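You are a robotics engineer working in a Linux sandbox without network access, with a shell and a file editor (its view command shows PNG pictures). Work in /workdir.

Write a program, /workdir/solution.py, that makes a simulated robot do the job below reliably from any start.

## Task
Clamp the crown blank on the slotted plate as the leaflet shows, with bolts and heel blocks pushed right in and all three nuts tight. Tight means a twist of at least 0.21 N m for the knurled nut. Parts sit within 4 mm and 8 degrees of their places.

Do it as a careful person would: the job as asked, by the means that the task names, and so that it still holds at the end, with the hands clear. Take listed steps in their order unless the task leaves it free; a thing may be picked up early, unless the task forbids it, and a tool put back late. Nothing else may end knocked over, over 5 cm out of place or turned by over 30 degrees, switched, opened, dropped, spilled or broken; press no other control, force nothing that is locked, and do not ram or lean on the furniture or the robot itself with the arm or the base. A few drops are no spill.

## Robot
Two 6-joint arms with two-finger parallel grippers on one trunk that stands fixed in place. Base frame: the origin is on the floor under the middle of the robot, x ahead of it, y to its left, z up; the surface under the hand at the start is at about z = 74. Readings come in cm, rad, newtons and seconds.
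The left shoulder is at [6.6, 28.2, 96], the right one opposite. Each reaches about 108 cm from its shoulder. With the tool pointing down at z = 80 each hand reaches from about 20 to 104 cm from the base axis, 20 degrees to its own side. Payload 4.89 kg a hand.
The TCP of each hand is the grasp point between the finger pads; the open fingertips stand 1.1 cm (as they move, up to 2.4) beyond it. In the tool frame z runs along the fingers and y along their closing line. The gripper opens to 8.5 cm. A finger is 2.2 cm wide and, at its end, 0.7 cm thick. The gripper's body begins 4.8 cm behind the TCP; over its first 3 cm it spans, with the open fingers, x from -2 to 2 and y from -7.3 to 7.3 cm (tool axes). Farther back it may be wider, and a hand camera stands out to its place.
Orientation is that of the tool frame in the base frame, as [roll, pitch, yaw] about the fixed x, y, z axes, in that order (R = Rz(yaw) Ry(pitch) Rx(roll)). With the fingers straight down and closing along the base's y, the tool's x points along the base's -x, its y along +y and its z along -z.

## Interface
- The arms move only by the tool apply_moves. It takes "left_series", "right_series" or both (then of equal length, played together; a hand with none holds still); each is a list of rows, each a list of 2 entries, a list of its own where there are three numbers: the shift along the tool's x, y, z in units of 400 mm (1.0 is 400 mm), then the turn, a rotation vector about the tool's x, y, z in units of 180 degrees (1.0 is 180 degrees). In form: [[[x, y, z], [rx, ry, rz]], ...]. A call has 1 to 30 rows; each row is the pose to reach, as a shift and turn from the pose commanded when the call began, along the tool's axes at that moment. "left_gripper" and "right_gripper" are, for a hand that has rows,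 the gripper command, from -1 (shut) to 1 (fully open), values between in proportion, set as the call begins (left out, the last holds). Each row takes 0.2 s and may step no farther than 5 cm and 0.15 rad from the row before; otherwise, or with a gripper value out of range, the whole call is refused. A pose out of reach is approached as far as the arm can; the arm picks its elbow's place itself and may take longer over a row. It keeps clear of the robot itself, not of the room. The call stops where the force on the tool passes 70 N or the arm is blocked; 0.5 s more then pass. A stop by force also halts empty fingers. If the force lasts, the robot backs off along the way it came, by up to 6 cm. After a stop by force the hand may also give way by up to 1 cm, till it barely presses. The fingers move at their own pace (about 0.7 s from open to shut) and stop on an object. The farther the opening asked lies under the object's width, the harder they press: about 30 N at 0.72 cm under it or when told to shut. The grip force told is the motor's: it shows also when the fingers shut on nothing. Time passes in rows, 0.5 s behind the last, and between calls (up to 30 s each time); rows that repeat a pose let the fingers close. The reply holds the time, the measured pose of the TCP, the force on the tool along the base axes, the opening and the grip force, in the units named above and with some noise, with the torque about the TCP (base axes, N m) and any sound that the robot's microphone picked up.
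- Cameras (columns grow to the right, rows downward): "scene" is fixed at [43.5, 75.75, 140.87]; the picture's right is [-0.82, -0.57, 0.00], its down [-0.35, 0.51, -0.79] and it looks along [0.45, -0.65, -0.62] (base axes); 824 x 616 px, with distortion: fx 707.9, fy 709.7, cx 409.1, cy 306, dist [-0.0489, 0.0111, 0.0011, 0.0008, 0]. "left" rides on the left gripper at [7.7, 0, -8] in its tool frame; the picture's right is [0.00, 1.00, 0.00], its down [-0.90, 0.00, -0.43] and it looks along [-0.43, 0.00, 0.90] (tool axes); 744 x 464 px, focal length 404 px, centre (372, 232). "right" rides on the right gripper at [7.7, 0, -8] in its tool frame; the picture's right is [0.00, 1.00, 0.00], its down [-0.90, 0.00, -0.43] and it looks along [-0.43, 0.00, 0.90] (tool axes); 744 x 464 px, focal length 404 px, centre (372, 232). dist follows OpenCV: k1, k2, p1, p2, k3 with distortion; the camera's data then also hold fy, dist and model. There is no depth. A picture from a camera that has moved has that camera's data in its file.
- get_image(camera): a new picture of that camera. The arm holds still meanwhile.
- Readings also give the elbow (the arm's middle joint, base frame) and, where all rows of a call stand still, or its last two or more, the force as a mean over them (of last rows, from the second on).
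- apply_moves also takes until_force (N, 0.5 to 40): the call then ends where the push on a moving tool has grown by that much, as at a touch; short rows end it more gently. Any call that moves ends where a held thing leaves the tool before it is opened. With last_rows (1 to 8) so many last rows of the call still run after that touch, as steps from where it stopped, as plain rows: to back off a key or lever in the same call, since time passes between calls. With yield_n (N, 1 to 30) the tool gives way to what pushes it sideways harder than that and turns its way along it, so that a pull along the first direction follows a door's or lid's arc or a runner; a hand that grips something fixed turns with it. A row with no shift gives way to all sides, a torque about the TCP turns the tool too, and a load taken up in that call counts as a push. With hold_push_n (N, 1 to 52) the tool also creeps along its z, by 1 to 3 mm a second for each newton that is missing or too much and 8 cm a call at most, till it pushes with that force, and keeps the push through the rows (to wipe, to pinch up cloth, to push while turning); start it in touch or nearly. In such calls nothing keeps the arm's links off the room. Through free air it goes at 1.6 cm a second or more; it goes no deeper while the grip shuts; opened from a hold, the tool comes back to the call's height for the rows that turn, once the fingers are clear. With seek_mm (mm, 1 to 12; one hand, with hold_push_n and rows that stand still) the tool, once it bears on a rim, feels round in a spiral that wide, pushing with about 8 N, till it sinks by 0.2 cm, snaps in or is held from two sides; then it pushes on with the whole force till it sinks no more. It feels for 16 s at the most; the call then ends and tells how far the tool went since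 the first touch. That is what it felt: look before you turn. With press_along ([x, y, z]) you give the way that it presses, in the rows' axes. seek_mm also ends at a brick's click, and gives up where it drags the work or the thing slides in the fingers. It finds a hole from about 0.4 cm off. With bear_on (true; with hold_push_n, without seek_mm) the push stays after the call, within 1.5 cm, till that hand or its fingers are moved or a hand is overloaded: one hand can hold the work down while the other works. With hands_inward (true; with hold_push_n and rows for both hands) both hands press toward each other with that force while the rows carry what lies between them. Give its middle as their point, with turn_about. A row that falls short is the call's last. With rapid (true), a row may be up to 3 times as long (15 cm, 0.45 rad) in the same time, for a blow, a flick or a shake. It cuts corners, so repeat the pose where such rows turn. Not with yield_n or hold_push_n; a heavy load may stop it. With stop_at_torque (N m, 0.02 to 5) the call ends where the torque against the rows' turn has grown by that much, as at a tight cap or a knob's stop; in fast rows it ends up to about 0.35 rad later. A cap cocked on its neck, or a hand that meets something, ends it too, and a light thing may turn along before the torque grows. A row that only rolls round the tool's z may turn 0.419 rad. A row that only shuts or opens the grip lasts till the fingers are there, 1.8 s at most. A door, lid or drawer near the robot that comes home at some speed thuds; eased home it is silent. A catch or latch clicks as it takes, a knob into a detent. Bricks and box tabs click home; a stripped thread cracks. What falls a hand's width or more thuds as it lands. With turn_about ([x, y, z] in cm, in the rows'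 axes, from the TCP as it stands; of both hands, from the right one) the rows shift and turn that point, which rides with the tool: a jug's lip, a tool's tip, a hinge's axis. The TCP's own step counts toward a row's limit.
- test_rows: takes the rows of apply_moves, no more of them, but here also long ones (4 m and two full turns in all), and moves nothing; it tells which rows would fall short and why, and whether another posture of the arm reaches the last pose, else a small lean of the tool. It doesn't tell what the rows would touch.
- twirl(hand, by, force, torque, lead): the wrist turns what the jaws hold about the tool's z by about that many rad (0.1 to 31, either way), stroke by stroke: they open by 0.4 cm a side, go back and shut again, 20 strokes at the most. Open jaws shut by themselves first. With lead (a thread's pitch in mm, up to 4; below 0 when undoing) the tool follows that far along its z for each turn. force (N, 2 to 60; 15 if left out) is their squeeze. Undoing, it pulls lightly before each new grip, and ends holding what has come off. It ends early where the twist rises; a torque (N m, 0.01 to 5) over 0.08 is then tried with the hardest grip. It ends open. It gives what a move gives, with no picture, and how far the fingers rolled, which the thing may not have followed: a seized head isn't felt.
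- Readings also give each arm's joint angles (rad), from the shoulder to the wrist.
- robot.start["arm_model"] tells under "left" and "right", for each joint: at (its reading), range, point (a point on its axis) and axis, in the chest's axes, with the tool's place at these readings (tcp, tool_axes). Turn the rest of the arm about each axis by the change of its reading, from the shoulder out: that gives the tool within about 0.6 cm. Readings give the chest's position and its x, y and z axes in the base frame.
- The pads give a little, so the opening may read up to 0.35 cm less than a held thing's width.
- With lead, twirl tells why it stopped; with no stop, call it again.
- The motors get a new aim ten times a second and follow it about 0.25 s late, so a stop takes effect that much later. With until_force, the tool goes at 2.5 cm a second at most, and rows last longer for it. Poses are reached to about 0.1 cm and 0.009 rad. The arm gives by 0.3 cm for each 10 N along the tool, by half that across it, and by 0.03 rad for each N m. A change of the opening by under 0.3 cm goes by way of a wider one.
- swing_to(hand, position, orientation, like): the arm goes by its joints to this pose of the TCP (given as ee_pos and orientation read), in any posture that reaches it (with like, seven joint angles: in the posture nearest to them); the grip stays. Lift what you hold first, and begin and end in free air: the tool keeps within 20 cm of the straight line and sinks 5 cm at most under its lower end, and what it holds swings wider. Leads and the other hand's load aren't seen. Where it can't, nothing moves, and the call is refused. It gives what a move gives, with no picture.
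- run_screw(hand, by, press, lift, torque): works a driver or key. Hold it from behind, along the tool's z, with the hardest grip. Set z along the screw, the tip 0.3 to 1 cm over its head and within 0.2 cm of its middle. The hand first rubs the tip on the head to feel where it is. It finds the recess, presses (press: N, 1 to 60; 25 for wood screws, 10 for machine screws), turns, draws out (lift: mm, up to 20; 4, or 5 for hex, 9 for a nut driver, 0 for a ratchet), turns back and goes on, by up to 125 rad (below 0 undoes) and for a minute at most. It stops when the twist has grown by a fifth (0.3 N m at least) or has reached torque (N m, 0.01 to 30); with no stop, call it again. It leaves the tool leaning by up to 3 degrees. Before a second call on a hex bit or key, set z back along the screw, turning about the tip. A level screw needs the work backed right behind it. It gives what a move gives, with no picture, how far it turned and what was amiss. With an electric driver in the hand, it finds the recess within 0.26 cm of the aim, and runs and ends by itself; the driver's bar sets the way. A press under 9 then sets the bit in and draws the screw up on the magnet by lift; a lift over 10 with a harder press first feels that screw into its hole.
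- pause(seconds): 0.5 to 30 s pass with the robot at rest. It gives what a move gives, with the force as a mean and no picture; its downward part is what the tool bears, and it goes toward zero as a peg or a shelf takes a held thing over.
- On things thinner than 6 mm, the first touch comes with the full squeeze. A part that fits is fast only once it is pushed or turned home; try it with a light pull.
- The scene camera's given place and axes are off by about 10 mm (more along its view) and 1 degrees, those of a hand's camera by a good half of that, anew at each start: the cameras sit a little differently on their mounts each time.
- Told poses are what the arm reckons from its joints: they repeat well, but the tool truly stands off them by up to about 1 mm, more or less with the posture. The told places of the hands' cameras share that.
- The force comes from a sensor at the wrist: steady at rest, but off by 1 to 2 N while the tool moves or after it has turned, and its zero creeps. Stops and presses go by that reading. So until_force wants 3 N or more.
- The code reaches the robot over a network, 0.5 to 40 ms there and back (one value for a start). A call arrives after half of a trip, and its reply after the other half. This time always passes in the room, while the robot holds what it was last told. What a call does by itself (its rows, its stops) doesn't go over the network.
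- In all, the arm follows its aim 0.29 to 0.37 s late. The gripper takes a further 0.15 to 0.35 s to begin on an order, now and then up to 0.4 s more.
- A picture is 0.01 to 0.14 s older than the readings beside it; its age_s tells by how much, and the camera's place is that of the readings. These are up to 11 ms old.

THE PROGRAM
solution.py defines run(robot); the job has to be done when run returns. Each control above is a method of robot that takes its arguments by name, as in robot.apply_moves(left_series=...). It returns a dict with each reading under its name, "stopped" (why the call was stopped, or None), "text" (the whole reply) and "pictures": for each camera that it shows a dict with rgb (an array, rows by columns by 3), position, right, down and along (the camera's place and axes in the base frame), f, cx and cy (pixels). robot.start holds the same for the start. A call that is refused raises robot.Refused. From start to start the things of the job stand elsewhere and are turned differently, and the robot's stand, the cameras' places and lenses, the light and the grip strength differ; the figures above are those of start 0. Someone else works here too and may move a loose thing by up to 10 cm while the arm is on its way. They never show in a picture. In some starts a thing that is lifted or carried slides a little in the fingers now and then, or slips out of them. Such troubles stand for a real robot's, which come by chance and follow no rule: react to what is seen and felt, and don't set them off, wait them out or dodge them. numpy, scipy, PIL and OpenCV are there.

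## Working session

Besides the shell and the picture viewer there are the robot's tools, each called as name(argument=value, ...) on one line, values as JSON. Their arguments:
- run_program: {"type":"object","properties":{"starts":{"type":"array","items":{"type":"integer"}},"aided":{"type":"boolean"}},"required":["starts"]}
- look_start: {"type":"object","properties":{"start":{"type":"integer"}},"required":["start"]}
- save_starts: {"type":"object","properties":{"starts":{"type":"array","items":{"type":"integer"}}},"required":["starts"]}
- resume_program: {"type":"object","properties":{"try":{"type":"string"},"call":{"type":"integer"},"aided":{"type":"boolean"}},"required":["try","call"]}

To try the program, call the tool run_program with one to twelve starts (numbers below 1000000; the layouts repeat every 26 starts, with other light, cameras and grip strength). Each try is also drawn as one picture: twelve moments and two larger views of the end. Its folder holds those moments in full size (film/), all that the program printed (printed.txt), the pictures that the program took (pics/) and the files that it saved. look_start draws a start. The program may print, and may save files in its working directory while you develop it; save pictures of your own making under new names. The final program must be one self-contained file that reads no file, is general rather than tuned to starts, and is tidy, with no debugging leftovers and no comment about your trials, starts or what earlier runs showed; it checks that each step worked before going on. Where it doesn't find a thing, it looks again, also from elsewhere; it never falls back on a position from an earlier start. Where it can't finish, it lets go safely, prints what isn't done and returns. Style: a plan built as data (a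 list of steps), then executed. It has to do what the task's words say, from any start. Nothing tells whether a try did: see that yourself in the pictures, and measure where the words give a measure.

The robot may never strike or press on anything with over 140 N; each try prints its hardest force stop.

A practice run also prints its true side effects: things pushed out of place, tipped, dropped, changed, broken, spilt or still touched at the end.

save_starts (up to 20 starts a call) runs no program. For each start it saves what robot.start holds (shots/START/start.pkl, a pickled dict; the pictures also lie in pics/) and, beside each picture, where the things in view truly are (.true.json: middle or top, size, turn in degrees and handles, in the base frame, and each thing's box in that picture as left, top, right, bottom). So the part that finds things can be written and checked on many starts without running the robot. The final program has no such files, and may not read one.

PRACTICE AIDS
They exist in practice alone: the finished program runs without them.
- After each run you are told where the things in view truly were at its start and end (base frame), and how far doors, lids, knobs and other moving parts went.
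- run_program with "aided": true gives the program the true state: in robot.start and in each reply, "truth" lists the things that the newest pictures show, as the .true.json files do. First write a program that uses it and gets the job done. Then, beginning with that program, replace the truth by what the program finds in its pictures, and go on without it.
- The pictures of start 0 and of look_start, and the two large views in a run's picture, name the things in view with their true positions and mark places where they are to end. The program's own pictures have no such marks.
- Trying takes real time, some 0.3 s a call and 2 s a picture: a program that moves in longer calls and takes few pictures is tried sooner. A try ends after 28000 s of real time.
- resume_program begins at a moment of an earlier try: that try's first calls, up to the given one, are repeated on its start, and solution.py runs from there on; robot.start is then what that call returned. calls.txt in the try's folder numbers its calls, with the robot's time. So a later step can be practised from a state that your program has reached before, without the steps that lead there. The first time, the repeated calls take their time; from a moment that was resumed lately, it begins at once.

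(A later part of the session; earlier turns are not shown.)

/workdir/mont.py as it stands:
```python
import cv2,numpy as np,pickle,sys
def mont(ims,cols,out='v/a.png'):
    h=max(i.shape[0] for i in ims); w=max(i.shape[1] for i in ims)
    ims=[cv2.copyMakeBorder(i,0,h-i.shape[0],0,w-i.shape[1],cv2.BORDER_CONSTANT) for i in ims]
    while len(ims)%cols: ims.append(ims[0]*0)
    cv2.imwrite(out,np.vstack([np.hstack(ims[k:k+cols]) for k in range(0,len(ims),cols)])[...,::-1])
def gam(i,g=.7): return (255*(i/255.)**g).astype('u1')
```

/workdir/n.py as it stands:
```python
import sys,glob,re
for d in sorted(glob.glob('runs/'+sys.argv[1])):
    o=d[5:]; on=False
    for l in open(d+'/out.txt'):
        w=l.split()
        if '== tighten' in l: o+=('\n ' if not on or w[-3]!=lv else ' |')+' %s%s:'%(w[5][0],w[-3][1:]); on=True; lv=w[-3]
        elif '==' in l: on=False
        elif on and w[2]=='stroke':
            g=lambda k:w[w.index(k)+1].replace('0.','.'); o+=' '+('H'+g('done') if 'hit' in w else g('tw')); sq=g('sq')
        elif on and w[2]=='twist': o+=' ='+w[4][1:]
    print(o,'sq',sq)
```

run_program(starts=[104,109,112,113,114,115,116,117,118,119,120,122], aided=true)

```text
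start 104: the program ran to its end; ended at 1204 s after 606 calls; force stops 0; side effects: none; picture: runs/018_start104/film.png
truly, at the start (base frame, cm): crown blank middle [79.1, -5.6, 75.9], turned 169.0 degrees; rest button middle [67.2, -10.2, 75.1], turned 113.0 degrees; tee bolt middle [93.6, 27.5, 77.9], turned -13.0 degrees; heel block middle [72.8, 16.9, 76.2], turned 15.0 degrees; strap clamp middle [72.0, 29.0, 74.7], turned 92.0 degrees; clamp washer middle [93.3, -9.1, 76.0], turned -81.0 degrees; rest button middle [67.1, 0.2, 75.1], turned -38.0 degrees; tee bolt middle [87.6, 39.4, 77.9], turned 4.0 degrees; heel block middle [85.5, 27.9, 76.2], turned 13.0 degrees; strap clamp middle [78.6, 39.7, 74.7], turned -149.0 degrees; clamp washer middle [94.1, -14.2, 76.0], turned -81.0 degrees; rest button middle [79.2, 2.2, 76.3], turned -18.0 degrees; tee bolt middle [105.1, 39.8, 77.9], turned -19.0 degrees; heel block middle [86.6, 34.9, 76.2], turned -5.0 degrees; strap clamp middle [70.6, 38.6, 74.7], turned 15.0 degrees; clamp washer middle [95.0, -19.3, 76.0], turned -81.0 degrees
truly, at the end (base frame, cm): crown blank middle [88.0, 9.0, 79.8], turned -176.0 degrees; tee bolt middle [90.8, 13.9, 79.2], turned 58.0 degrees; heel block middle [80.0, 9.0, 77.4], turned -1.0 degrees; strap clamp middle [82.0, 9.0, 80.2], turned 178.0 degrees; clamp washer middle [90.8, 4.1, 81.1], turned -64.0 degrees; rest button middle [86.5, 6.3, 76.8], turned 34.0 degrees; tee bolt middle [90.8, 4.1, 79.2], turned -63.0 degrees; strap clamp middle [91.0, 14.2, 80.2], turned 59.0 degrees; clamp washer middle [90.9, 13.8, 81.1], turned -16.0 degrees; tee bolt middle [82.4, 9.0, 79.2], turned -2.0 degrees; heel block middle [92.0, 2.1, 77.4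], turned -61.0 degrees; strap clamp middle [91.0, 3.7, 80.2], turned -62.0 degrees; clamp washer middle [82.4, 9.0, 81.1], turned -49.0 degrees; knurled nut middle [90.8, 13.8, 82.1], turned -54.0 degrees; knurled nut middle [82.4, 9.0, 82.1], turned 0.0 degrees; knurled nut middle [90.8, 4.2, 82.1], turned -107.0 degrees

start 109: the program ran to its end; ended at 1089 s after 570 calls; force stops 0; side effects: none; picture: runs/018_start109/film.png
truly, at the start (base frame, cm): crown blank middle [77.9, -18.8, 75.9], turned 72.0 degrees; rest button middle [69.8, 8.7, 75.1], turned -125.0 degrees; tee bolt middle [87.1, 15.2, 77.9], turned 28.0 degrees; heel block middle [75.8, 11.7, 76.2], turned -19.0 degrees; strap clamp middle [67.4, 2.4, 74.7], turned 13.0 degrees; clamp washer middle [92.0, -24.5, 76.0], turned -86.0 degrees; rest button middle [94.7, -20.0, 75.1], turned 167.0 degrees; tee bolt middle [95.2, 15.9, 77.9], turned -2.0 degrees; heel block middle [79.6, 24.1, 76.2], turned 0.0 degrees; strap clamp middle [78.7, 18.1, 74.7], turned -173.0 degrees; clamp washer middle [92.4, -29.7, 76.0], turned -86.0 degrees; rest button middle [93.0, -5.4, 76.3], turned 95.0 degrees; tee bolt middle [88.4, 20.6, 77.9], turned 28.0 degrees; heel block middle [83.7, 34.0, 76.2], turned 34.0 degrees; strap clamp middle [71.5, 28.9, 74.7], turned 1.0 degrees; clamp washer middle [92.8, -34.9, 76.0], turned -86.0 degrees
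truly, at the end (base frame, cm): crown blank middle [83.0, -1.0, 79.8], turned 73.0 degrees; tee bolt middle [85.8, -5.9, 79.2], turned -63.0 degrees; heel block middle [87.0, -7.9, 77.4], turned -60.0 degrees; strap clamp middle [86.0, -6.2, 80.2], turned -62.0 degrees; clamp washer middle [85.9, 3.9, 81.1], turned -66.0 degrees; rest button middle [81.4, -3.7, 76.8], turned -168.0 degrees; tee bolt middle [77.4, -1.0, 79.2], turned -2.0 degrees; heel block middle [87.0, 5.9, 77.4], turned 59.0 degrees; strap clamp middle [76.9, -1.0, 80.2], turned 177.0 degrees; clamp washer middle [77.3, -1.0, 81.1], turned -69.0 degrees; tee bolt middle [85.8, 3.9, 79.2], turned 58.0 degrees; heel block middle [75.0, -1.0, 77.4], turned -2.0 degrees; strap clamp middle [86.1, 4.2, 80.2], turned 57.0 degrees; clamp washer middle [85.8, -5.9, 81.1], turned -34.0 degrees; knurled nut middle [85.8, -5.8, 82.1], turned 87.0 degrees; knurled nut middle [77.4, -1.0, 82.1], turned 125.0 degrees

start 112: the program ran to its end; ended at 1072 s after 562 calls; force stops 0; side effects: none; picture: runs/018_start112/film.png
truly, at the start (base frame, cm): crown blank middle [75.0, -15.9, 75.9], turned -114.0 degrees; rest button middle [71.7, -3.4, 76.3], turned -6.0 degrees; tee bolt middle [80.1, 14.3, 77.9], turned 2.0 degrees; heel block middle [74.3, 18.1, 76.2], turned 3.0 degrees; strap clamp middle [65.3, 4.3, 74.7], turned -133.0 degrees; clamp washer middle [90.0, -24.6, 76.0], turned -94.0 degrees; rest button middle [98.7, -22.1, 75.1], turned -165.0 degrees; tee bolt middle [87.9, 22.2, 77.9], turned -4.0 degrees; heel block middle [92.0, 11.9, 76.2], turned -22.0 degrees; strap clamp middle [70.2, 23.6, 74.7], turned 174.0 degrees; clamp washer middle [89.6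, -29.8, 76.0], turned -94.0 degrees; rest button middle [63.8, -21.3, 75.1], turned -14.0 degrees; tee bolt middle [91.1, 31.8, 77.9], turned -35.0 degrees; heel block middle [93.2, 25.7, 76.2], turned -170.0 degrees; strap clamp middle [80.3, 37.1, 74.7], turned 46.0 degrees; clamp washer middle [89.2, -35.0, 76.0], turned -94.0 degrees
truly, at the end (base frame, cm): crown blank middle [83.0, -1.0, 79.8], turned -114.0 degrees; tee bolt middle [85.8, -5.8, 79.2], turned -62.0 degrees; heel block middle [87.0, -7.9, 77.4], turned -60.0 degrees; strap clamp middle [86.0, -6.2, 80.2], turned -62.0 degrees; clamp washer middle [77.3, -1.0, 81.1], turned -87.0 degrees; tee bolt middle [85.8, 3.9, 79.2], turned 58.0 degrees; heel block middle [75.0, -1.0, 77.4], turned -1.0 degrees; strap clamp middle [86.1, 4.2, 80.2], turned 57.0 degrees; clamp washer middle [85.9, 3.8, 81.1], turned -85.0 degrees; rest button middle [81.4, -3.7, 76.8], turned 34.0 degrees; tee bolt middle [77.4, -1.0, 79.2], turned -2.0 degrees; heel block middle [87.0, 5.9, 77.4], turned -121.0 degrees; strap clamp middle [76.9, -1.0, 80.2], turned 179.0 degrees; clamp washer middle [85.8, -5.9, 81.1], turned -96.0 degrees; knurled nut middle [85.8, -5.8, 82.1], turned -64.0 degrees; knurled nut middle [77.4, -1.0, 82.1], turned 114.0 degrees

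start 113: the program ran to its end; ended at 1024 s after 573 calls; force stops 0; side effects: none; picture: runs/018_start113/film.png
truly, at the start (base frame, cm): crown blank middle [78.1, -12.9, 75.9], turned 111.0 degrees; rest button middle [67.0, -20.2, 75.1], turned -1.0 degrees; tee bolt middle [83.4, 23.2, 77.9], turned 32.0 degrees; heel block middle [74.1, 28.4, 76.2], turned -6.0 degrees; strap clamp middle [73.8, 21.4, 74.7], turned -5.0 degrees; clamp washer middle [92.4, -11.6, 76.0], turned -83.0 degrees; rest button middle [95.0, -5.1, 75.1], turned 96.0 degrees; tee bolt middle [87.1, 38.2, 77.9], turned -19.0 degrees; heel block middle [77.4, 35.7, 76.2], turned -17.0 degrees; strap clamp middle [65.9, 26.0, 74.7], turned 135.0 degrees; clamp washer middle [93.1, -16.8, 76.0], turned -83.0 degrees; rest button middle [95.0, -1.2, 75.1], turned 174.0 degrees; tee bolt middle [78.4, 31.2, 77.9], turned -16.0 degrees; heel block middle [83.3, 30.9, 76.2], turned 23.0 degrees; strap clamp middle [64.9, 35.6, 74.7], turned 175.0 degrees; clamp washer middle [93.7, -21.9, 76.0], turned -83.0 degrees
truly, at the end (base frame, cm): crown blank middle [83.0, 9.0, 79.8], turned 126.0 degrees; tee bolt middle [77.4, 9.0, 79.2], turned -2.0 degrees; heel block middle [87.0, 2.1, 77.4], turned -61.0 degrees; strap clamp middle [86.0, 3.8, 80.2], turned -62.0 degrees; clamp washer middle [77.4, 9.0, 81.1], turned -63.0 degrees; rest button middle [81.4, 6.3, 76.8], turned 124.0 degrees; tee bolt middle [85.8, 13.9, 79.2], turned 58.0 degrees; heel block middle [75.0, 9.0, 77.4], turned -1.0 degrees; strap clamp middle [77.0, 9.0, 80.2], turned 179.0 degrees; clamp washer middle [85.8, 4.1, 81.1], turned -70.0 degrees; tee bolt middle [85.8, 4.2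, 79.2], turned -62.0 degrees; heel block middle [87.0, 15.9, 77.4], turned 59.0 degrees; strap clamp middle [86.1, 14.2, 80.2], turned 58.0 degrees; clamp washer middle [85.9, 13.9, 81.1], turned -65.0 degrees; knurled nut middle [85.8, 13.8, 82.1], turned -127.0 degrees; knurled nut middle [77.4, 9.0, 82.1], turned 111.0 degrees

start 114: the program ran to its end; ended at 158 s after 85 calls; force stops 0; side effects: none; picture: runs/018_start114/film.png
truly, at the start (base frame, cm): crown blank middle [72.0, -20.9, 75.9], turned -162.0 degrees; rest button middle [76.8, -46.3, 75.1], turned 46.0 degrees; tee bolt middle [95.7, 13.5, 77.9], turned -14.0 degrees; heel block middle [84.6, 12.8, 76.2], turned 28.0 degrees; strap clamp middle [65.0, 12.8, 74.7], turned 79.0 degrees; clamp washer middle [92.9, -31.7, 76.0], turned -115.0 degrees; rest button middle [67.5, -40.0, 75.1], turned -49.0 degrees; tee bolt middle [88.2, 8.1, 77.9], turned -31.0 degrees; heel block middle [72.7, 11.9, 76.2], turned -5.0 degrees; strap clamp middle [79.9, 24.7, 74.7], turned 22.0 degrees; clamp washer middle [90.7, -36.4, 76.0], turned -115.0 degrees; rest button middle [97.3, -20.6, 75.1], turned 22.0 degrees; tee bolt middle [97.6, 23.1, 77.9], turned -9.0 degrees; heel block middle [84.3, 30.0, 76.2], turned -102.0 degrees; strap clamp middle [77.6, 33.8, 74.7], turned -137.0 degrees; clamp washer middle [88.5, -41.1, 76.0], turned -115.0 degrees
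truly, at the end (base frame, cm): crown blank middle [72.0, -20.9, 75.9], turned -162.0 degrees; rest button middle [81.5, -3.3, 76.8], turned 11.0 degrees; tee bolt middle [95.7, 13.5, 77.9], turned -14.0 degrees; heel block middle [84.6, 12.8, 76.2], turned 28.0 degrees; strap clamp middle [65.0, 12.8, 74.7], turned 79.0 degrees; clamp washer middle [92.9, -31.7, 76.0], turned -115.0 degrees; rest button middle [63.4, -49.0, 75.1], turned 0.0 degrees; tee bolt middle [88.2, 8.1, 77.9], turned -31.0 degrees; heel block middle [72.7, 11.9, 76.2], turned -5.0 degrees; strap clamp middle [79.9, 24.7, 74.7], turned 22.0 degrees; clamp washer middle [90.7, -36.4, 76.0], turned -115.0 degrees; rest button middle [81.4, -8.7, 76.8], turned 55.0 degrees; tee bolt middle [97.6, 23.1, 77.9], turned -9.0 degrees; heel block middle [84.3, 30.0, 76.2], turned -102.0 degrees; strap clamp middle [77.6, 33.8, 74.7], turned -137.0 degrees; clamp washer middle [88.5, -41.1, 76.0], turned -115.0 degrees

start 115: the program ran to its end; ended at 1201 s after 638 calls; force stops 0; side effects: none; picture: runs/018_start115/film.png
truly, at the start (base frame, cm): crown blank middle [75.2, -28.5, 75.9], turned -84.0 degrees; rest button middle [65.1, -39.7, 75.1], turned -78.0 degrees; tee bolt middle [94.4, 15.2, 77.9], turned -23.0 degrees; heel block middle [84.5, 8.9, 76.2], turned 18.0 degrees; strap clamp middle [67.5, 7.6, 74.7], turned 162.0 degrees; clamp washer middle [90.2, -23.1, 76.0], turned -88.0 degrees; rest button middle [93.7, -41.0, 75.1], turned 171.0 degrees; tee bolt middle [92.5, 19.4, 77.9], turned -19.0 degrees; heel block middle [79.7, 18.0, 76.2], turned 32.0 degrees; strap clamp middle [72.0, 22.9, 74.7], turned -88.0 degrees; clamp washer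 middle [90.4, -28.3, 76.0], turned -88.0 degrees; rest button middle [60.6, -26.4, 75.1], turned 103.0 degrees; tee bolt middle [86.8, 29.5, 77.9], turned 10.0 degrees; heel block middle [80.8, 28.1, 76.2], turned 24.0 degrees; strap clamp middle [64.7, 22.5, 74.7], turned -62.0 degrees; clamp washer middle [90.6, -33.5, 76.0], turned -88.0 degrees
truly, at the end (base frame, cm): crown blank middle [83.0, -6.0, 79.8], turned -68.0 degrees; rest button middle [81.4, -8.7, 76.8], turned -16.0 degrees; tee bolt middle [77.4, -6.0, 79.2], turned -2.0 degrees; heel block middle [87.0, -12.9, 77.4], turned -61.0 degrees; strap clamp middle [85.9, -11.3, 80.2], turned -63.0 degrees; clamp washer middle [85.9, -1.2, 81.1], turned -72.0 degrees; tee bolt middle [85.8, -10.9, 79.2], turned -63.0 degrees; strap clamp middle [76.9, -6.0, 80.2], turned 177.0 degrees; clamp washer middle [85.8, -10.9, 81.1], turned -91.0 degrees; tee bolt middle [85.8, -1.1, 79.2], turned 58.0 degrees; heel block middle [75.0, -6.0, 77.4], turned 0.0 degrees; strap clamp middle [86.1, -0.8, 80.2], turned 57.0 degrees; clamp washer middle [77.3, -6.0, 81.1], turned -69.0 degrees; knurled nut middle [77.4, -6.0, 82.1], turned -100.0 degrees; knurled nut middle [85.8, -10.8, 82.1], turned -172.0 degrees; knurled nut middle [85.8, -1.2, 82.1], turned 25.0 degrees

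start 116: the program ran to its end; ended at 1098 s after 590 calls; force stops 0; side effects: none; picture: runs/018_start116/film.png
truly, at the start (base frame, cm): crown blank middle [78.7, -17.0, 75.9], turned -79.0 degrees; rest button middle [77.6, -8.6, 75.1], turned -49.0 degrees; tee bolt middle [78.5, 18.9, 77.9], turned 28.0 degrees; heel block middle [83.9, 20.6, 76.2], turned -15.0 degrees; strap clamp middle [66.9, 9.1, 74.7], turned -2.0 degrees; clamp washer middle [91.8, -16.2, 76.0], turned -85.0 degrees; rest button middle [75.2, -3.8, 76.3], turned 170.0 degrees; tee bolt middle [77.5, 26.0, 77.9], turned 14.0 degrees; heel block middle [89.9, 18.3, 76.2], turned -4.0 degrees; strap clamp middle [68.2, 26.4, 74.7], turned 166.0 degrees; clamp washer middle [92.3, -21.4, 76.0], turned -85.0 degrees; rest button middle [62.2, -24.7, 75.1], turned -132.0 degrees; tee bolt middle [77.5, 35.2, 77.9], turned 28.0 degrees; heel block middle [82.2, 27.4, 76.2], turned 28.0 degrees; strap clamp middle [64.3, 32.9, 74.7], turned -89.0 degrees; clamp washer middle [92.7, -26.6, 76.0], turned -85.0 degrees
truly, at the end (base frame, cm): crown blank middle [83.0, 4.0, 79.8], turned -64.0 degrees; tee bolt middle [77.4, 4.0, 79.2], turned -2.0 degrees; heel block middle [87.0, 10.9, 77.4], turned 59.0 degrees; strap clamp middle [86.0, -1.2, 80.2], turned -62.0 degrees; clamp washer middle [85.9, 8.9, 81.1], turned -65.0 degrees; rest button middle [81.5, 1.3, 76.8], turned 154.0 degrees; tee bolt middle [85.8, -0.9, 79.2], turned -62.0 degrees; heel block middle [87.0, -2.9, 77.4], turned -60.0 degrees; strap clamp middle [86.1, 9.2, 80.2], turned 58.0 degrees; clamp washer middle [85.8, -0.8, 81.1], turned -63.0 degrees; tee bolt middle [85.8,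 8.9, 79.2], turned 58.0 degrees; heel block middle [75.0, 4.0, 77.4], turned 0.0 degrees; strap clamp middle [77.0, 4.1, 80.2], turned 179.0 degrees; clamp washer middle [77.3, 4.1, 81.1], turned -64.0 degrees; knurled nut middle [77.4, 4.0, 82.1], turned 16.0 degrees; knurled nut middle [85.8, -0.8, 82.1], turned 145.0 degrees

start 117: the program ran to its end; ended at 1185 s after 620 calls; force stops 0; side effects: none; picture: runs/018_start117/film.png
truly, at the start (base frame, cm): crown blank middle [78.1, -17.7, 75.9], turned -90.0 degrees; rest button middle [83.7, -36.0, 74.7], turned 116.0 degrees; tee bolt middle [78.4, 21.0, 77.9], turned -7.0 degrees; heel block middle [77.9, 12.6, 76.2], turned 20.0 degrees; strap clamp middle [65.7, 16.8, 74.7], turned 99.0 degrees; clamp washer middle [91.7, -24.5, 76.0], turned -68.0 degrees; rest button middle [98.7, 1.4, 75.1], turned -68.0 degrees; tee bolt middle [91.0, 18.7, 77.9], turned -17.0 degrees; heel block middle [80.4, 25.5, 76.2], turned 17.0 degrees; strap clamp middle [70.6, 26.7, 74.7], turned -145.0 degrees; clamp washer middle [93.6, -29.3, 76.0], turned -68.0 degrees; rest button middle [67.6, -18.7, 75.1], turned -1.0 degrees; tee bolt middle [97.9, 22.7, 77.9], turned -21.0 degrees; heel block middle [78.1, 39.1, 76.2], turned -91.0 degrees; strap clamp middle [68.5, 41.7, 74.7], turned -117.0 degrees; clamp washer middle [95.5, -34.2, 76.0], turned -68.0 degrees
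truly, at the end (base frame, cm): crown blank middle [83.0, -1.0, 79.8], turned -90.0 degrees; tee bolt middle [85.8, -5.9, 79.2], turned -63.0 degrees; heel block middle [87.0, -8.0, 77.4], turned -61.0 degrees; strap clamp middle [86.0, -6.2, 80.2], turned -60.0 degrees; clamp washer middle [85.9, 3.8, 81.1], turned -51.0 degrees; rest button middle [81.5, -3.7, 76.8], turned -36.0 degrees; tee bolt middle [85.8, 3.9, 79.2], turned -122.0 degrees; heel block middle [75.0, -1.0, 77.4], turned 179.0 degrees; strap clamp middle [86.1, 4.2, 80.2], turned 58.0 degrees; clamp washer middle [85.7, -5.9, 81.1], turned 1.0 degrees; rest button middle [81.4, 1.7, 76.8], turned -57.0 degrees; tee bolt middle [77.4, -1.0, 79.2], turned -2.0 degrees; heel block middle [87.0, 5.9, 77.4], turned -121.0 degrees; strap clamp middle [77.0, -1.0, 80.2], turned 178.0 degrees; clamp washer middle [77.4, -0.9, 81.1], turned -46.0 degrees; knurled nut middle [85.8, -5.8, 82.1], turned -84.0 degrees

start 118: the program ran to its end; ended at 1058 s after 551 calls; force stops 0; side effects: none; picture: runs/018_start118/film.png
truly, at the start (base frame, cm): crown blank middle [76.7, -14.5, 75.9], turned -15.0 degrees; rest button middle [71.0, -35.7, 75.1], turned -59.0 degrees; tee bolt middle [97.3, 22.6, 77.9], turned 23.0 degrees; heel block middle [82.5, 17.8, 76.2], turned -61.0 degrees; strap clamp middle [61.9, 22.0, 74.7], turned 117.0 degrees; clamp washer middle [98.6, -10.4, 76.0], turned -119.0 degrees; rest button middle [69.3, 2.9, 75.1], turned 36.0 degrees; tee bolt middle [90.6, 17.8, 77.9], turned 27.0 degrees; heel block middle [80.1, 28.9, 76.2], turned -15.0 degrees; strap clamp middle [75.1, 17.5, 74.7], turned -164.0 degrees; clamp washer middle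 [96.0, -14.9, 76.0], turned -119.0 degrees; rest button middle [97.3, -25.4, 75.1], turned 134.0 degrees; tee bolt middle [90.7, 29.7, 77.9], turned -26.0 degrees; heel block middle [75.7, 30.5, 76.2], turned -1.0 degrees; strap clamp middle [77.2, 35.4, 74.7], turned 180.0 degrees; clamp washer middle [93.5, -19.5, 76.0], turned -119.0 degrees
truly, at the end (base frame, cm): crown blank middle [83.0, 4.0, 79.8], turned -14.0 degrees; tee bolt middle [77.4, 4.0, 79.2], turned -2.0 degrees; heel block middle [75.0, 4.0, 77.4], turned -1.0 degrees; strap clamp middle [86.0, 9.2, 80.2], turned 59.0 degrees; clamp washer middle [77.4, 4.1, 81.1], turned -111.0 degrees; rest button middle [81.4, 1.3, 76.8], turned 64.0 degrees; tee bolt middle [85.8, 8.9, 79.2], turned -122.0 degrees; heel block middle [87.0, 10.9, 77.4], turned 59.0 degrees; strap clamp middle [77.0, 4.0, 80.2], turned 178.0 degrees; clamp washer middle [85.9, 8.8, 81.1], turned -110.0 degrees; tee bolt middle [85.8, -0.9, 79.2], turned -63.0 degrees; heel block middle [87.0, -2.9, 77.4], turned -60.0 degrees; strap clamp middle [86.0, -1.3, 80.2], turned -61.0 degrees; clamp washer middle [85.8, -0.9, 81.1], turned -96.0 degrees; knurled nut middle [77.4, 4.0, 82.1], turned -1.0 degrees; knurled nut middle [85.8, -0.8, 82.1], turned -139.0 degrees

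start 119: the program ran to its end; ended at 1183 s after 620 calls; force stops 0; side effects: none; picture: runs/018_start119/film.png
truly, at the start (base frame, cm): crown blank middle [77.1, -14.5, 75.9], turned -88.0 degrees; rest button middle [91.5, -3.1, 76.3], turned 135.0 degrees; tee bolt middle [91.4, 22.8, 77.9], turned 10.0 degrees; heel block middle [83.1, 23.9, 76.2], turned 4.0 degrees; strap clamp middle [67.5, 18.8, 74.7], turned 161.0 degrees; clamp washer middle [98.4, -19.4, 76.0], turned -106.0 degrees; rest button middle [64.4, -28.9, 75.1], turned -158.0 degrees; tee bolt middle [87.4, 18.5, 77.9], turned -5.0 degrees; heel block middle [79.4, 31.3, 76.2], turned 4.0 degrees; strap clamp middle [71.5, 28.2, 74.7], turned 172.0 degrees; clamp washer middle [96.9, -24.4, 76.0], turned -106.0 degrees; rest button middle [75.3, -35.5, 75.1], turned 82.0 degrees; tee bolt middle [89.4, 33.4, 77.9], turned -27.0 degrees; heel block middle [70.1, 35.4, 76.2], turned -38.0 degrees; strap clamp middle [65.2, 46.4, 74.7], turned -124.0 degrees; clamp washer middle [95.5, -29.4, 76.0], turned -106.0 degrees
truly, at the end (base frame, cm): crown blank middle [83.0, 4.0, 79.8], turned -87.0 degrees; tee bolt middle [85.8, 8.9, 79.2], turned 58.0 degrees; heel block middle [87.0, 10.9, 77.4], turned 59.0 degrees; strap clamp middle [86.1, 9.2, 80.2], turned 57.0 degrees; clamp washer middle [77.4, 4.0, 81.1], turned -94.0 degrees; tee bolt middle [85.8, -0.9, 79.2], turned -63.0 degrees; heel block middle [87.0, -2.9, 77.4], turned -60.0 degrees; strap clamp middle [86.0, -1.2, 80.2], turned -62.0 degrees; clamp washer middle [85.9, 8.8, 81.1], turned -79.0 degrees; tee bolt middle [77.4, 4.0, 79.2], turned -2.0 degrees; heel block middle [75.0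, 4.0, 77.4], turned 0.0 degrees; strap clamp middle [77.0, 4.0, 80.2], turned 179.0 degrees; clamp washer middle [85.8, -0.9, 81.1], turned -76.0 degrees; knurled nut middle [77.4, 4.0, 82.1], turned -89.0 degrees; knurled nut middle [85.8, 8.8, 82.1], turned -102.0 degrees; knurled nut middle [85.8, -0.8, 82.1], turned -78.0 degrees

start 120: the program ran to its end; ended at 1130 s after 582 calls; force stops 0; side effects: none; picture: runs/018_start120/film.png
truly, at the start (base frame, cm): crown blank middle [73.1, -15.5, 75.9], turned -83.0 degrees; rest button middle [80.5, -14.6, 75.1], turned 53.0 degrees; tee bolt middle [83.3, 13.9, 77.9], turned -21.0 degrees; heel block middle [71.0, 9.2, 76.2], turned 142.0 degrees; strap clamp middle [63.4, 17.4, 74.7], turned 101.0 degrees; clamp washer middle [100.2, -22.8, 76.0], turned -95.0 degrees; rest button middle [96.2, -6.5, 75.1], turned 67.0 degrees; tee bolt middle [81.7, 21.7, 77.9], turned -24.0 degrees; heel block middle [72.4, 19.4, 76.2], turned 39.0 degrees; strap clamp middle [65.7, 27.6, 74.7], turned -150.0 degrees; clamp washer middle [99.8, -28.0, 76.0], turned -95.0 degrees; rest button middle [65.7, -14.1, 75.1], turned 128.0 degrees; tee bolt middle [90.8, 34.4, 77.9], turned -10.0 degrees; heel block middle [75.9, 31.0, 76.2], turned 35.0 degrees; strap clamp middle [67.2, 42.4, 74.7], turned -161.0 degrees; clamp washer middle [99.3, -33.2, 76.0], turned -95.0 degrees
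truly, at the end (base frame, cm): crown blank middle [83.0, -1.0, 79.8], turned -82.0 degrees; rest button middle [81.5, -3.7, 76.8], turned 12.0 degrees; tee bolt middle [85.8, -5.9, 79.2], turned -63.0 degrees; heel block middle [87.0, 5.9, 77.4], turned -120.0 degrees; strap clamp middle [86.0, -6.2, 80.2], turned -62.0 degrees; clamp washer middle [77.3, -1.0, 81.1], turned -92.0 degrees; tee bolt middle [77.4, -1.0, 79.2], turned -2.0 degrees; heel block middle [87.0, -7.9, 77.4], turned -61.0 degrees; strap clamp middle [76.9, -1.0, 80.2], turned 179.0 degrees; clamp washer middle [85.8, -5.9, 81.1], turned -76.0 degrees; tee bolt middle [85.8, 3.9, 79.2], turned 58.0 degrees; heel block middle [75.0, -1.0, 77.4], turned 0.0 degrees; strap clamp middle [86.1, 4.2, 80.2], turned 58.0 degrees; clamp washer middle [85.9, 3.8, 81.1], turned -115.0 degrees; knurled nut middle [85.8, -5.8, 82.1], turned 159.0 degrees; knurled nut middle [85.8, 3.8, 82.1], turned -80.0 degrees

start 122: the program ran to its end; ended at 1104 s after 572 calls; force stops 0; side effects: none; picture: runs/018_start122/film.png
truly, at the start (base frame, cm): crown blank middle [69.1, -11.4, 75.9], turned -71.0 degrees; rest button middle [61.8, -32.4, 75.1], turned 136.0 degrees; tee bolt middle [82.8, 23.8, 77.9], turned 23.0 degrees; heel block middle [80.9, 12.8, 76.2], turned 22.0 degrees; strap clamp middle [65.5, 16.0, 74.7], turned 95.0 degrees; clamp washer middle [87.9, -19.5, 76.0], turned -80.0 degrees; rest button middle [90.2, -38.2, 75.1], turned 140.0 degrees; tee bolt middle [92.3, 23.1, 77.9], turned 4.0 degrees; heel block middle [89.0, 14.0, 76.2], turned 17.0 degrees; strap clamp middle [74.4, 16.9, 74.7], turned 156.0 degrees; clamp washer middle [88.8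, -24.6, 76.0], turned -80.0 degrees; rest button middle [96.0, -1.9, 75.1], turned 62.0 degrees; tee bolt middle [99.4, 23.5, 77.9], turned 15.0 degrees; heel block middle [76.7, 22.9, 76.2], turned 16.0 degrees; strap clamp middle [74.9, 39.7, 74.7], turned 24.0 degrees; clamp washer middle [89.7, -29.8, 76.0], turned -80.0 degrees
truly, at the end (base frame, cm): crown blank middle [83.0, -1.0, 79.8], turned -72.0 degrees; tee bolt middle [85.8, 3.9, 79.2], turned 58.0 degrees; heel block middle [87.0, -8.0, 77.4], turned -61.0 degrees; strap clamp middle [86.0, -6.3, 80.2], turned -63.0 degrees; clamp washer middle [85.8, -5.9, 81.1], turned -25.0 degrees; rest button middle [81.4, -3.7, 76.8], turned -175.0 degrees; tee bolt middle [77.4, -1.0, 79.2], turned -2.0 degrees; heel block middle [75.0, -1.0, 77.4], turned -1.0 degrees; strap clamp middle [77.0, -0.9, 80.2], turned 178.0 degrees; clamp washer middle [77.4, -0.9, 81.1], turned -67.0 degrees; tee bolt middle [85.8, -5.9, 79.2], turned -63.0 degrees; heel block middle [87.0, 5.9, 77.4], turned 59.0 degrees; strap clamp middle [86.1, 4.2, 80.2], turned 58.0 degrees; clamp washer middle [85.9, 3.9, 81.1], turned -50.0 degrees; knurled nut middle [85.8, -5.8, 82.1], turned 59.0 degrees; knurled nut middle [77.4, -1.0, 82.1], turned -59.0 degrees
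```

```bash
cd /workdir; python3 s.py '018*'; python3 n.py '018*'
```

```text
# 018_start104 [606 1204] end
  [45 93] plan rest button L from [67.3 .2 75.1] to [86.6 6.4 76.2] 0s
   seat the rest button of the left slot: the fingers did not close on the rest button as they should
  [248 457] plan washer R from [94.4 -14.2 76.1] to [90.9 13.9 81.6] 1s
   [259 479] ! ['seek_mm'] : [.29, .21, -1.51]|stopped in row 2 : it sank and bears again, or is held from two sides
# 018_start109 [570 1090] end
  [209 391] plan strap clamp L from [78.8 18.1 74.7] to [77.5 -1 79.5] 0s
   [217 406] in_hand .33 .80 d [-.03 -0 .33] ry .00 err[.21 .08 -.01]/0
# 018_start112 [562 1072] end
  [30 40] plan rest button R from [71.7 -3.5 76.4] to [81.5 1.5 76.2] 0s
   [41 80] ! ['seek_mm'] : [-.03, -.07, .02]|stopped in row 2 : it sank and bears again, or is held from two sides
  [150 277] plan heel block L from [93.5 25.5 76.2] to [87 5.6 75.3] 0s
   [159 297] in_hand .27 .73 d [.01 .01 .27] ry .02 err[.06 -.07 .]/0 tilt1
# 018_start113 [573 1024] end
# 018_start114 [85 158] end
  [44 91] plan rest button R from [67.5 -40.2 75.1] to [81.5 -8.8 76.2] 0s
   [46 95] confirm False .00 d [0 0 .] err[1.71 3.43 .04]
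   seat the rest button of the left slot: the rest button is no longer where it was
   [54 106] stock 1s {} ['rest button [63.4 -49.1 75.1] .75']
  [54 106] plan rest button R from [97.4 -20.8 75.1] to [81.5 -8.8 76.2] 0s
   seat the rest button of the near slot: no hand can get at a rest button
   seat the rest button of the near slot: no hand can get at a rest button
   seat the rest button of the near slot: no hand can get at a rest button
   seat the rest button of the near slot: no hand can get at a rest button
   seat the rest button of the near slot: no hand can get at a rest button
   seat the rest button of the near slot: no hand can get at a rest button
   seat the rest button of the near slot: no hand can get at a rest button
   seat the rest button of the near slot: no hand can get at a rest button
   Not done: seat the rest button of the near slot; seat the crown blank; seat the tee bolt of the right slot; seat the tee bolt of the left slot; seat the tee bolt of the near slot; seat the heel block of the right slot; seat the he
# 018_start115 [638 1201] end
# 018_start116 [590 1098] end
  [132 243] plan heel block L from [89.9 18.3 76.1] to [86.9 -2.9 75.2] 0s
   [140 257] in_hand .36 .79 d [.05 0 .36] ry -.01 err[.01 -.12 -.05]/-0 tilt1
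  [191 341] plan strap clamp L from [68.1 26.4 74.7] to [85.7 8.8 79.5] 0s
   [199 357] in_hand .35 .82 d [-.08 .01 .35] ry -.01 err[-.08 -.2 -.09]/-0 tilt1
  [205 366] plan strap clamp L from [64.3 32.9 74.7] to [77.3 3.9 79.5] 0s
   [213 384] in_hand .28 .82 d [.01 .01 .28] ry .01 err[.04 -.01 -.08]/0 tilt1
  [293 517] plan knurled nut R from [81 -34.1 74.8] to [77.3 3.9 82.] 0s
   [301 533] ! [] stopped in row 7 : the held thing left the tool
   seat the knurled nut of the near slot: the part slipped out of the fingers
# 018_start117 [620 1185] end
   [30 41] stock 15s {} ['rest button [83.7 -35.9 74.7] .57']
   [58 103] plan rest button* R cost 6.5 tilt(26,-49) from [83.7 -35.9 74.7] to [68 -13.5 74.] 1s
  [148 275] plan heel block R from [77.9 12.8 76.1] to [86.9 -7.8 75.2] 0s
   [151 284] confirm False .00 d [0 0 .] err[4.62 -3.33 -.07]/-4
   seat the heel block of the right slot: the heel block is no longer where it was
  [159 295] plan heel block R from [70.4 18.3 76.1] to [86.9 -7.8 75.2] 0s
   [167 311] in_hand .27 .74 d [-.06 0 .26] ry .02 err[.02 .07 -.09]/-0
  [174 322] plan heel block L from [80.5 25.6 76.1] to [86.9 6 75.2] 0s
   [182 340] ! [] stopped in row 7 : the held thing left the tool
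   seat the heel block of the left slot: the part slipped out of the fingers
   [192 354] stock 0s {} ['heel block [88.1 24.3 75.1] .71']
  [252 468] plan strap clamp L from [68.5 42 74.7] to [77.4 -.9 79.5] 0s
   [259 484] ! [] stopped in row 7 : the held thing left the tool
   seat the strap clamp of the near slot: the part slipped out of the fingers
# 018_start118 [551 1058] end
# 018_start119 [620 1183] end
  [117 216] plan tee bolt L from [85.5 8.4 79.1] to [85.8 8.9 75.2] 0s
   seat the tee bolt of the left slot: the part does not come off freely
   [134 244] stock 0s {'tee bolt': np.int64(1)} []
# 018_start120 [582 1130] end
  [30 42] plan rest button R from [65.8 -14.1 75.2] to [81.5 1.7 76.2] 1s
   [41 90] ! ['seek_mm'] : [.13, -.25, -.91]|stopped in row 2 : it sank and bears again, or is held from two sides
# 018_start122 [572 1104] end
  [58 114] plan rest button R from [96 -1.9 75.2] to [86 -1 76.2] 0s
   [69 149] ! ['seek_mm'] : [.21, .01, .0]
018_start104
  l.12: -.01 .00 .02 -.01 H.86 | n.12: .01 -.02 .03 .02 H.73 | r.12: .02 .02 .07 .02 H.66
  r.22: H.69 | n.22: H.55 | l.22: H.68
  l.32: .28 H.40 | n.32: H.47 | r.32: .22 H.43 sq 36.50
018_start109
  l.12: -.06 .01 .01 .00 H.92 | n.12: -.01 -.02 .00 -.05 H.99 | r.12: .10 .12 H.61 .08 H.78
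  r.22: H.65 | n.22: H.37 | l.22: H.33
  l.32: .14 .21 H.13 | n.32: .24 H.22 | r.32: .24 H.43 H.30 sq 26.10
018_start112
  l.12: .00 .03 -.01 .02 H.83 | n.12: .00 .02 .02 .01 H.79 | r.12: -.04 .03 -.04 -.04 .11 H.04
  r.22: H.72 | n.22: .13 H.06 | l.22: H.61
  l.32: H.35 | n.32: H.39 | r.32: .20 H.12 sq 29.40
018_start113
  l.12: -.02 .01 .01 -.02 H.97 | n.12: -.01 -.01 .00 .03 .07 H.01 H.03 | r.12: -.01 -.01 .01 .01 .08 H.02
  r.22: H.39 | n.22: H.17 | l.22: H.29
  l.32: .24 H.06 | n.32: .20 .23 H.08 | r.32: H.30 sq 39.10
018_start114 sq 39.10
018_start115
  l.12: -.06 -.01 -.03 -.01 .07 H.03 | n.12: -.03 -.03 -.04 -.01 .08 H.01 | r.12: -.03 -.03 -.02 -.02 .11 H.06
  r.22: H.74 | n.22: H.60 | l.22: H.39
  l.32: .19 .10 -.01 .02 .00 H.21 | n.32: .07 .11 .11 .09 .13 .15 H.01 | r.32: .12 .06 .09 .10 .13 H.01 sq 23.40
018_start116
  l.12: .00 .04 .04 .03 H.50 | n.12: -.03 .03 .02 .06 H.52 | r.12: .09 .06 .10 H1.01 H.72 H.28
  r.22: H.32 | n.22: H.55 | l.22: .13 H.07 H.05
  l.32: .26 H.36 | n.32: .19 .23 H.15 | r.32: H.40 sq 32.80
018_start117
  l.12: .03 .06 .05 .07 H.55 | n.12: .04 .09 .04 .10 H.49 | r.12: .03 .05 .09 .05 H.60
  r.22: .14 H.19 | n.22: H.58 | l.22: H.63
  l.32: .23 H.16 | n.32: .18 H.40 | r.32: H.41 sq 32.40
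018_start118
  l.12: .03 .08 .04 .06 H.67 | n.12: .06 .05 .05 .09 H.60 | r.12: .01 .04 .03 .05 H.60
  r.22: H.51 | n.22: H.58 | l.22: H.74
  l.32: H.46 | n.32: .22 H.08 | r.32: .23 H.47 sq 31.90
018_start119
  l.12: -.06 -.02 -.02 -.02 .09 H.04 | n.12: -.03 -.04 -.01 -.01 H.73 | r.12: .09 .10 .06 H.93 H.74
  r.22: H.57 H.11 | n.22: H.32 H.22 | l.22: H.24
  l.32: .20 .11 .09 .18 .14 H.01 | n.32: .22 .22 H.08 | r.32: .20 H.33 H.05 sq 28.20
018_start120
  l.12: .09 .13 .11 H.97 H.63 | n.12: .08 .12 H.97 .10 H.57 H.32 | r.12: .01 .03 .06 .08 H.75
  r.22: H.62 | n.22: H.43 | l.22: H.49
  l.32: .22 .16 H.35 | n.32: H.44 | r.32: .23 .09 .10 .10 H.17 sq 3.30
018_start122
  l.12: -.06 -.05 -.10 -.04 .03 H.03 | n.12: -.08 -.03 -.01 .00 H.92 | r.12: -.05 .02 -.03 -.03 H.60 H.37
  r.22: H.47 | n.22: H.57 | l.22: H.43
  l.32: .23 H.06 | n.32: .21 .06 H.28 | r.32: H.35 sq 33.40
```

```bash
cd /workdir && cat rl.py; cat o.sh; sed -n '/^def mont/,/^def /p;/^def overlay/,/^def /p' lib.py
```

```text
from lib import *
KK={k.name:k for k in MOVABLE+(LEAFLET,PLATE)}
def restore(j,s):
    w=j.world; A={a.side:a for a in j.arms}
    for side,*v in s['arms']: a=A[side]; a.frame,a.mount,a.lag,a.table_tint=v
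    w.things=[Thing(KK[n],*v) for n,*v in s['things']]; w.table=s['table']; w.spots=s['spots']; w.plate=next((t for t in w.things if t.kind is PLATE),None)
    j.seated={(KK[n],k):w.things[i] for (n,k),i in s['seated'].items()}; j.planner.active=A.get(s['active']); j.load=s['load'] and Thing(KK[s['load'][0]],s['load'][1]); j.last_seen=s['last']; j.twists=s['twists']
class Run:
    def __init__(s,d):
        s.d=glob.glob('runs/'+d)[0]; L=pickle.load(open(s.d+'/log.pkl','rb')); s.start=L['start']; s.log={e['n']:e for e in L['log']}; s.states=L['states']; s.job=Job(s); s.files=dict(zip(s.log,sorted((f for f in glob.glob(s.d+'/pics/*.png') if '/000_' not in f),key=lambda f:int(f.split('/')[-1].split('_')[0])))); s.arms={a.side:a for a in s.job.arms}
    def pic(s,n,state=True):
        e=s.log[n]; a=s.arms[e['side']]
        if state: restore(s.job,e['state'])
        a.gap=e['gap']; return Picture(a,dict(e['shot'],rgb=cv2.imread(s.files[n])[...,::-1]))
    def by(s,*names): return [n for n,e in s.log.items() if e['by'] in names]
    def held(s): return [n for n,e in s.log.items() if e['state']['load']]
    def true(s,n,t):
        c=[u for u in s.log[n]['truth'] or [] if u['name']==NAMES.get(t.kind.name,t.kind.name)]
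        return min(c,key=lambda u:norm(u['centre']-t.middle)) if c else None
def runs(p): return [Run(d[5:]) for d in sorted(glob.glob('runs/'+p))]
d=$(ls -d runs/*${1} | tail -1); sed -e 's/  */ /g' -e 's/\[ /[/g' -e 's/\. / /g' -e 's/stops so far[^|]*//' -e 's/ \]/]/g' -e 's/\([ []\)0\./\1./g' -e 's/-0\./-./g' $d/out.txt
def overlay(p,things,box=None,size=None,flip=True,g=.8):
    if box is None: box=(0,0,744,464)
    elif isinstance(box,Thing):
        uv=p.project(box.hull); c=(uv.min(0)+uv.max(0))/2; h=np.ptp(uv,axis=0).max()/2+12; box=(*(c-h),*(c+h))
    sc=(size or 744)/(box[2]-box[0])
    M=np.array([[-sc,0,sc*box[2]],[0,-sc,sc*box[3]]]); im=cv2.warpAffine(gam(p.image,g),M,(int(round((box[2]-box[0])*sc)),int(round((box[3]-box[1])*sc))),flags=cv2.INTER_CUBIC)
    for t in things:
        P,uv,_=p.outline(t.kind.shape,t.pose)
        for q in uv[p.sees(P)]@M[:,:2].T+M[:,2]: cv2.circle(im,(int(q[0]*8),int(q[1]*8)),4,(255,0,0),-1,cv2.LINE_AA,3)
    return im
NAMES={'washer':'clamp washer'}
def versus(t,truth):
```

```bash
cd /workdir && grep -A22 "^\[10[0-9] .*== seat the tee bolt of the left" runs/018_start119/out.txt | head -30 | cut -c1-150; echo; grep -A10 "^\[58 114\] ==" runs/018_start122/out.txt | cut -c1-200;  grep -A10 "^\[30 42\] ==" runs/018_start120/out.txt | cut -c1-200; grep -A10 "^\[30 40\] ==" runs/018_start112/out.txt | cut -c1-200; tail -32 runs/018_start120/out.txt | head -18 | cut -c1-150
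```

```text
[102 186] == seat the tee bolt of the left slot
[102 186]  plan tee bolt L cost 0.4 tilt(0,0) from [91.5 22.9 77.9] to [85.8  8.9 75.2] 0s
[104 189]   confirm True 0.77 d [ 0.01 -0.02 -0.  ] err[0.09 0.05 0.01]/-0
[106 194]   feel -0.07 e [ 0.03  0.03 -0.07] F [0.2 0.1 0. ] 
[108 198]   feel -0.02 e [0.01 0.   0.02] F [-0.4  0.7 -0.8] 
[110 201]   in_hand 0.02 0.65 d [-0.02  0.   -0.  ] ry 0.00 err[ 0.03  0.03 -0.1 ]/0 tilt1
[112 207]   feel 0.28 e [ 0.06 -0.01  0.28] F [0.9 0.3 1.1] hit
[113 211]   feel 0.45 e [0.2  0.41 0.01] F [ 0.   1.3 -1.1] hit
[117 216]   confirm True 0.66 d [-0.29 -0.47  0.  ] err[-0.25 -0.35  0.01]/1
[117 216] == seat the tee bolt of the left slot
[117 216]  plan tee bolt L cost 1.1 tilt(0,0) from [85.5  8.4 79.1] to [85.8  8.9 75.2] 0s
[119 218]   confirm True 0.72 d [-0.06 -0.17  0.  ] err[-0.33 -0.54  0.01]/2
[121 224]   feel -0.01 e [ 0.07 -0.08 -0.01] F [ 0.2  0.5 -0.3] 
[123 227]   feel 1.13 e [-0.02  0.02 -1.13] F [-1.2  0.1 -5.7] hit
seat the tee bolt of the left slot: the part does not come off freely
[126 230] == let go
[128 233] == seat the tee bolt of the left slot
[134 244]  stock 0s {'tee bolt': np.int64(1)} []
[134 244] == seat the tee bolt of the near slot
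[134 244]  plan tee bolt L cost 0.3 tilt(0,0) from [89.4 33.4 77.9] to [77.4  4.  75.2] 0s
[136 248]   confirm True 0.77 d [-0.02  0.   -0.  ] err[0.   0.01 0.01]/0
[138 254]   feel -0.01 e [-0.01 -0.   -0.01] F [0.2 0.8 0.6] 
[140 257]   feel 0.00 e [-0.02 -0.02  0.  ] F [ 0.  -0.5 -1.2] 

[58 114] == seat the rest button of the near slot
[58 114]  plan rest button R cost 2.1 tilt(21,21) from [96.  -1.9 75.2] to [86.  -1.  76.2] 0s
[60 118]   confirm True 0.87 d [0.05 0.01 0.  ] err[0.03 0.05 0.06]
[62 122]   feel -0.04 e [-0.01  0.01 -0.04] F [ 0.  -0.1 -0.1] 
[64 126]   feel 0.01 e [-0.   -0.04 -0.01] F [-0.3  0.  -0.9] 
[66 128]   in_hand 0.05 0.78 d [-0.05 -0.    0.01] ry -0.00 err[0.03 0.03 0.03]
[68 131]   feel 0.58 e [ 0.06 -0.03  0.58] F [0.8 0.8 0.9] hit
[69 149]   ! ['hold_push_n', 'seek_mm'] right joints allow a turn about the tool's z of: [2.967, -2.967]|the right tool went since the first touch: [0.21, 0.01, 0.0]
[70 150]   feel -0.27 e [-0.02  0.01 -0.27] F [-2.9  9.7  2.7] 
[74 154]   confirm True 0.95 d [-0.03 -0.01 -0.  ] err[-0.09  0.03  0.16]
[74 154] == seat the crown blank
[30 42] == seat the rest button of the right slot
[30 42]  plan rest button R cost 0.2 tilt(0,0) from [ 65.8 -14.1  75.2] to [81.5  1.7 76.2] 1s
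[32 70]   confirm True 0.84 d [-0.04 -0.01 -0.  ] err[ 0.04 -0.    0.06]
[34 74]   feel 0.01 e [ 0.08 -0.06  0.01] F [-0.1 -0.1  0.1] 
[36 77]   feel 0.01 e [ 0.01  0.01 -0.01] F [ 0.   0.5 -0.8] 
[38 80]   in_hand 0.04 0.76 d [-0.04 -0.   -0.01] ry -0.00 err[ 0.11 -0.06  0.02] tilt1
[40 84]   feel 0.70 e [0.03 0.03 0.7 ] F [-0.4  0.5  0.7] hit
[41 90]   ! ['hold_push_n', 'seek_mm'] right joints allow a turn about the tool's z of: [1.92, -4.189]|the right tool went since the first touch: [0.13, -0.25, -0.91]|stopped in row 2 (right hand): it
[42 91]   feel -0.05 e [-0.02 -0.03 -0.05] F [ 0.3  0.  -0.7] 
[46 95]   confirm True 0.92 d [-0.02 -0.04 -0.  ] err[ 0.02 -0.07  0.16]
[46 95] == seat the rest button of the left slot
[30 40] == seat the rest button of the right slot
[30 40]  plan rest button R cost 0.2 tilt(0,0) from [71.7 -3.5 76.4] to [81.5  1.5 76.2] 0s
[32 62]   confirm True 0.82 d [0.1  0.01 0.  ] err[ 0.1  -0.13  0.08]
[34 66]   feel 0.02 e [0.08 0.03 0.02] F [ 0.  -0.2  0.4] 
[36 69]   feel 0.01 e [-0.05 -0.05 -0.01] F [ 0.   0.  -0.1] 
[38 72]   in_hand 0.03 0.82 d [-0.03  0.   -0.  ] ry -0.00 err[ 0.17 -0.3   0.07] tilt1
[40 75]   feel 0.56 e [ 0.07 -0.03  0.56] F [-0.3 -0.2 -0.3] hit
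[41 80]   ! ['hold_push_n', 'seek_mm'] right joints allow a turn about the tool's z of: [1.92, -4.189]|the right tool went since the first touch: [-0.03, -0.07, 0.02]|stopped in row 2 (right hand): it
[42 81]   feel -0.04 e [ 0.    0.04 -0.04] F [ 0.5 -0.2 -0.9] 
[46 85]   confirm True 0.92 d [ 0.03  0.   -0.  ] err[ 0.03 -0.22  0.18]
[46 85] == seat the rest button of the left slot
[519 1009] == tighten the left nut to 0.22 N m
[523 1019]   feel 0.07 e [-0.04  0.03  0.07] F [-0.8 -0.4 -0.3] 
[525 1025] stroke l 0.76 done 0.49 0.22 hit tw -0.14 sq 30.00 F [2.6 0.5 1.6] tilt 0
[526 1026] == tighten the left nut to 0.32 N m
[529 1031]   feel -0.00 e [-0.08 -0.01 -0.  ] F [0.2 1.1 0.8] 
[531 1037] stroke l 0.49 done 0.48 0.32  tw 0.22 sq 29.60 F [1.7 1.2 2.1] tilt 0
[536 1045] stroke l 0.49 done 0.48 0.32  tw 0.16 sq 30.10 F [ 1.5 -0.1  1.2] tilt 0
[541 1054] stroke l 0.49 done 0.35 0.32 hit tw -0.07 sq 29.40 F [1.4 1.  1.2] tilt 0
[542 1055] == tighten the near nut to 0.32 N m
[545 1060]   feel 0.04 e [0.01 0.01 0.04] F [-0.5  0.   0.5] 
[547 1065] stroke l 0.49 done 0.44 0.32 hit tw -0.09 sq 29.60 F [0.9 0.2 0.7] tilt 0
[548 1067] == tighten the right nut to 0.32 N m
[552 1078]   feel 0.00 e [-0.04 -0.02  0.  ] F [0.4 0.5 0. ] 
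[554 1083] stroke r 0.49 done 0.48 0.32  tw 0.23 sq 29.90 F [ 2.4  0.3 -0.5] tilt 0
[559 1091] stroke r 0.49 done 0.48 0.32  tw 0.09 sq 29.80 F [ 1.9 -0.1 -0.9] tilt 0
[564 1100] stroke r 0.49 done 0.48 0.32  tw 0.10 sq 29.50 F [ 1.5 -0.5 -0.3] tilt 1
[569 1108] stroke r 0.49 done 0.48 0.32  tw 0.10 sq 29.90 F [ 2.7  0.2 -0.4] tilt 0
[574 1115] stroke r 0.49 done 0.17 0.29 hit tw -0.11 sq 30.30 F [ 0.9 -1.2 -0.3] tilt 0
```

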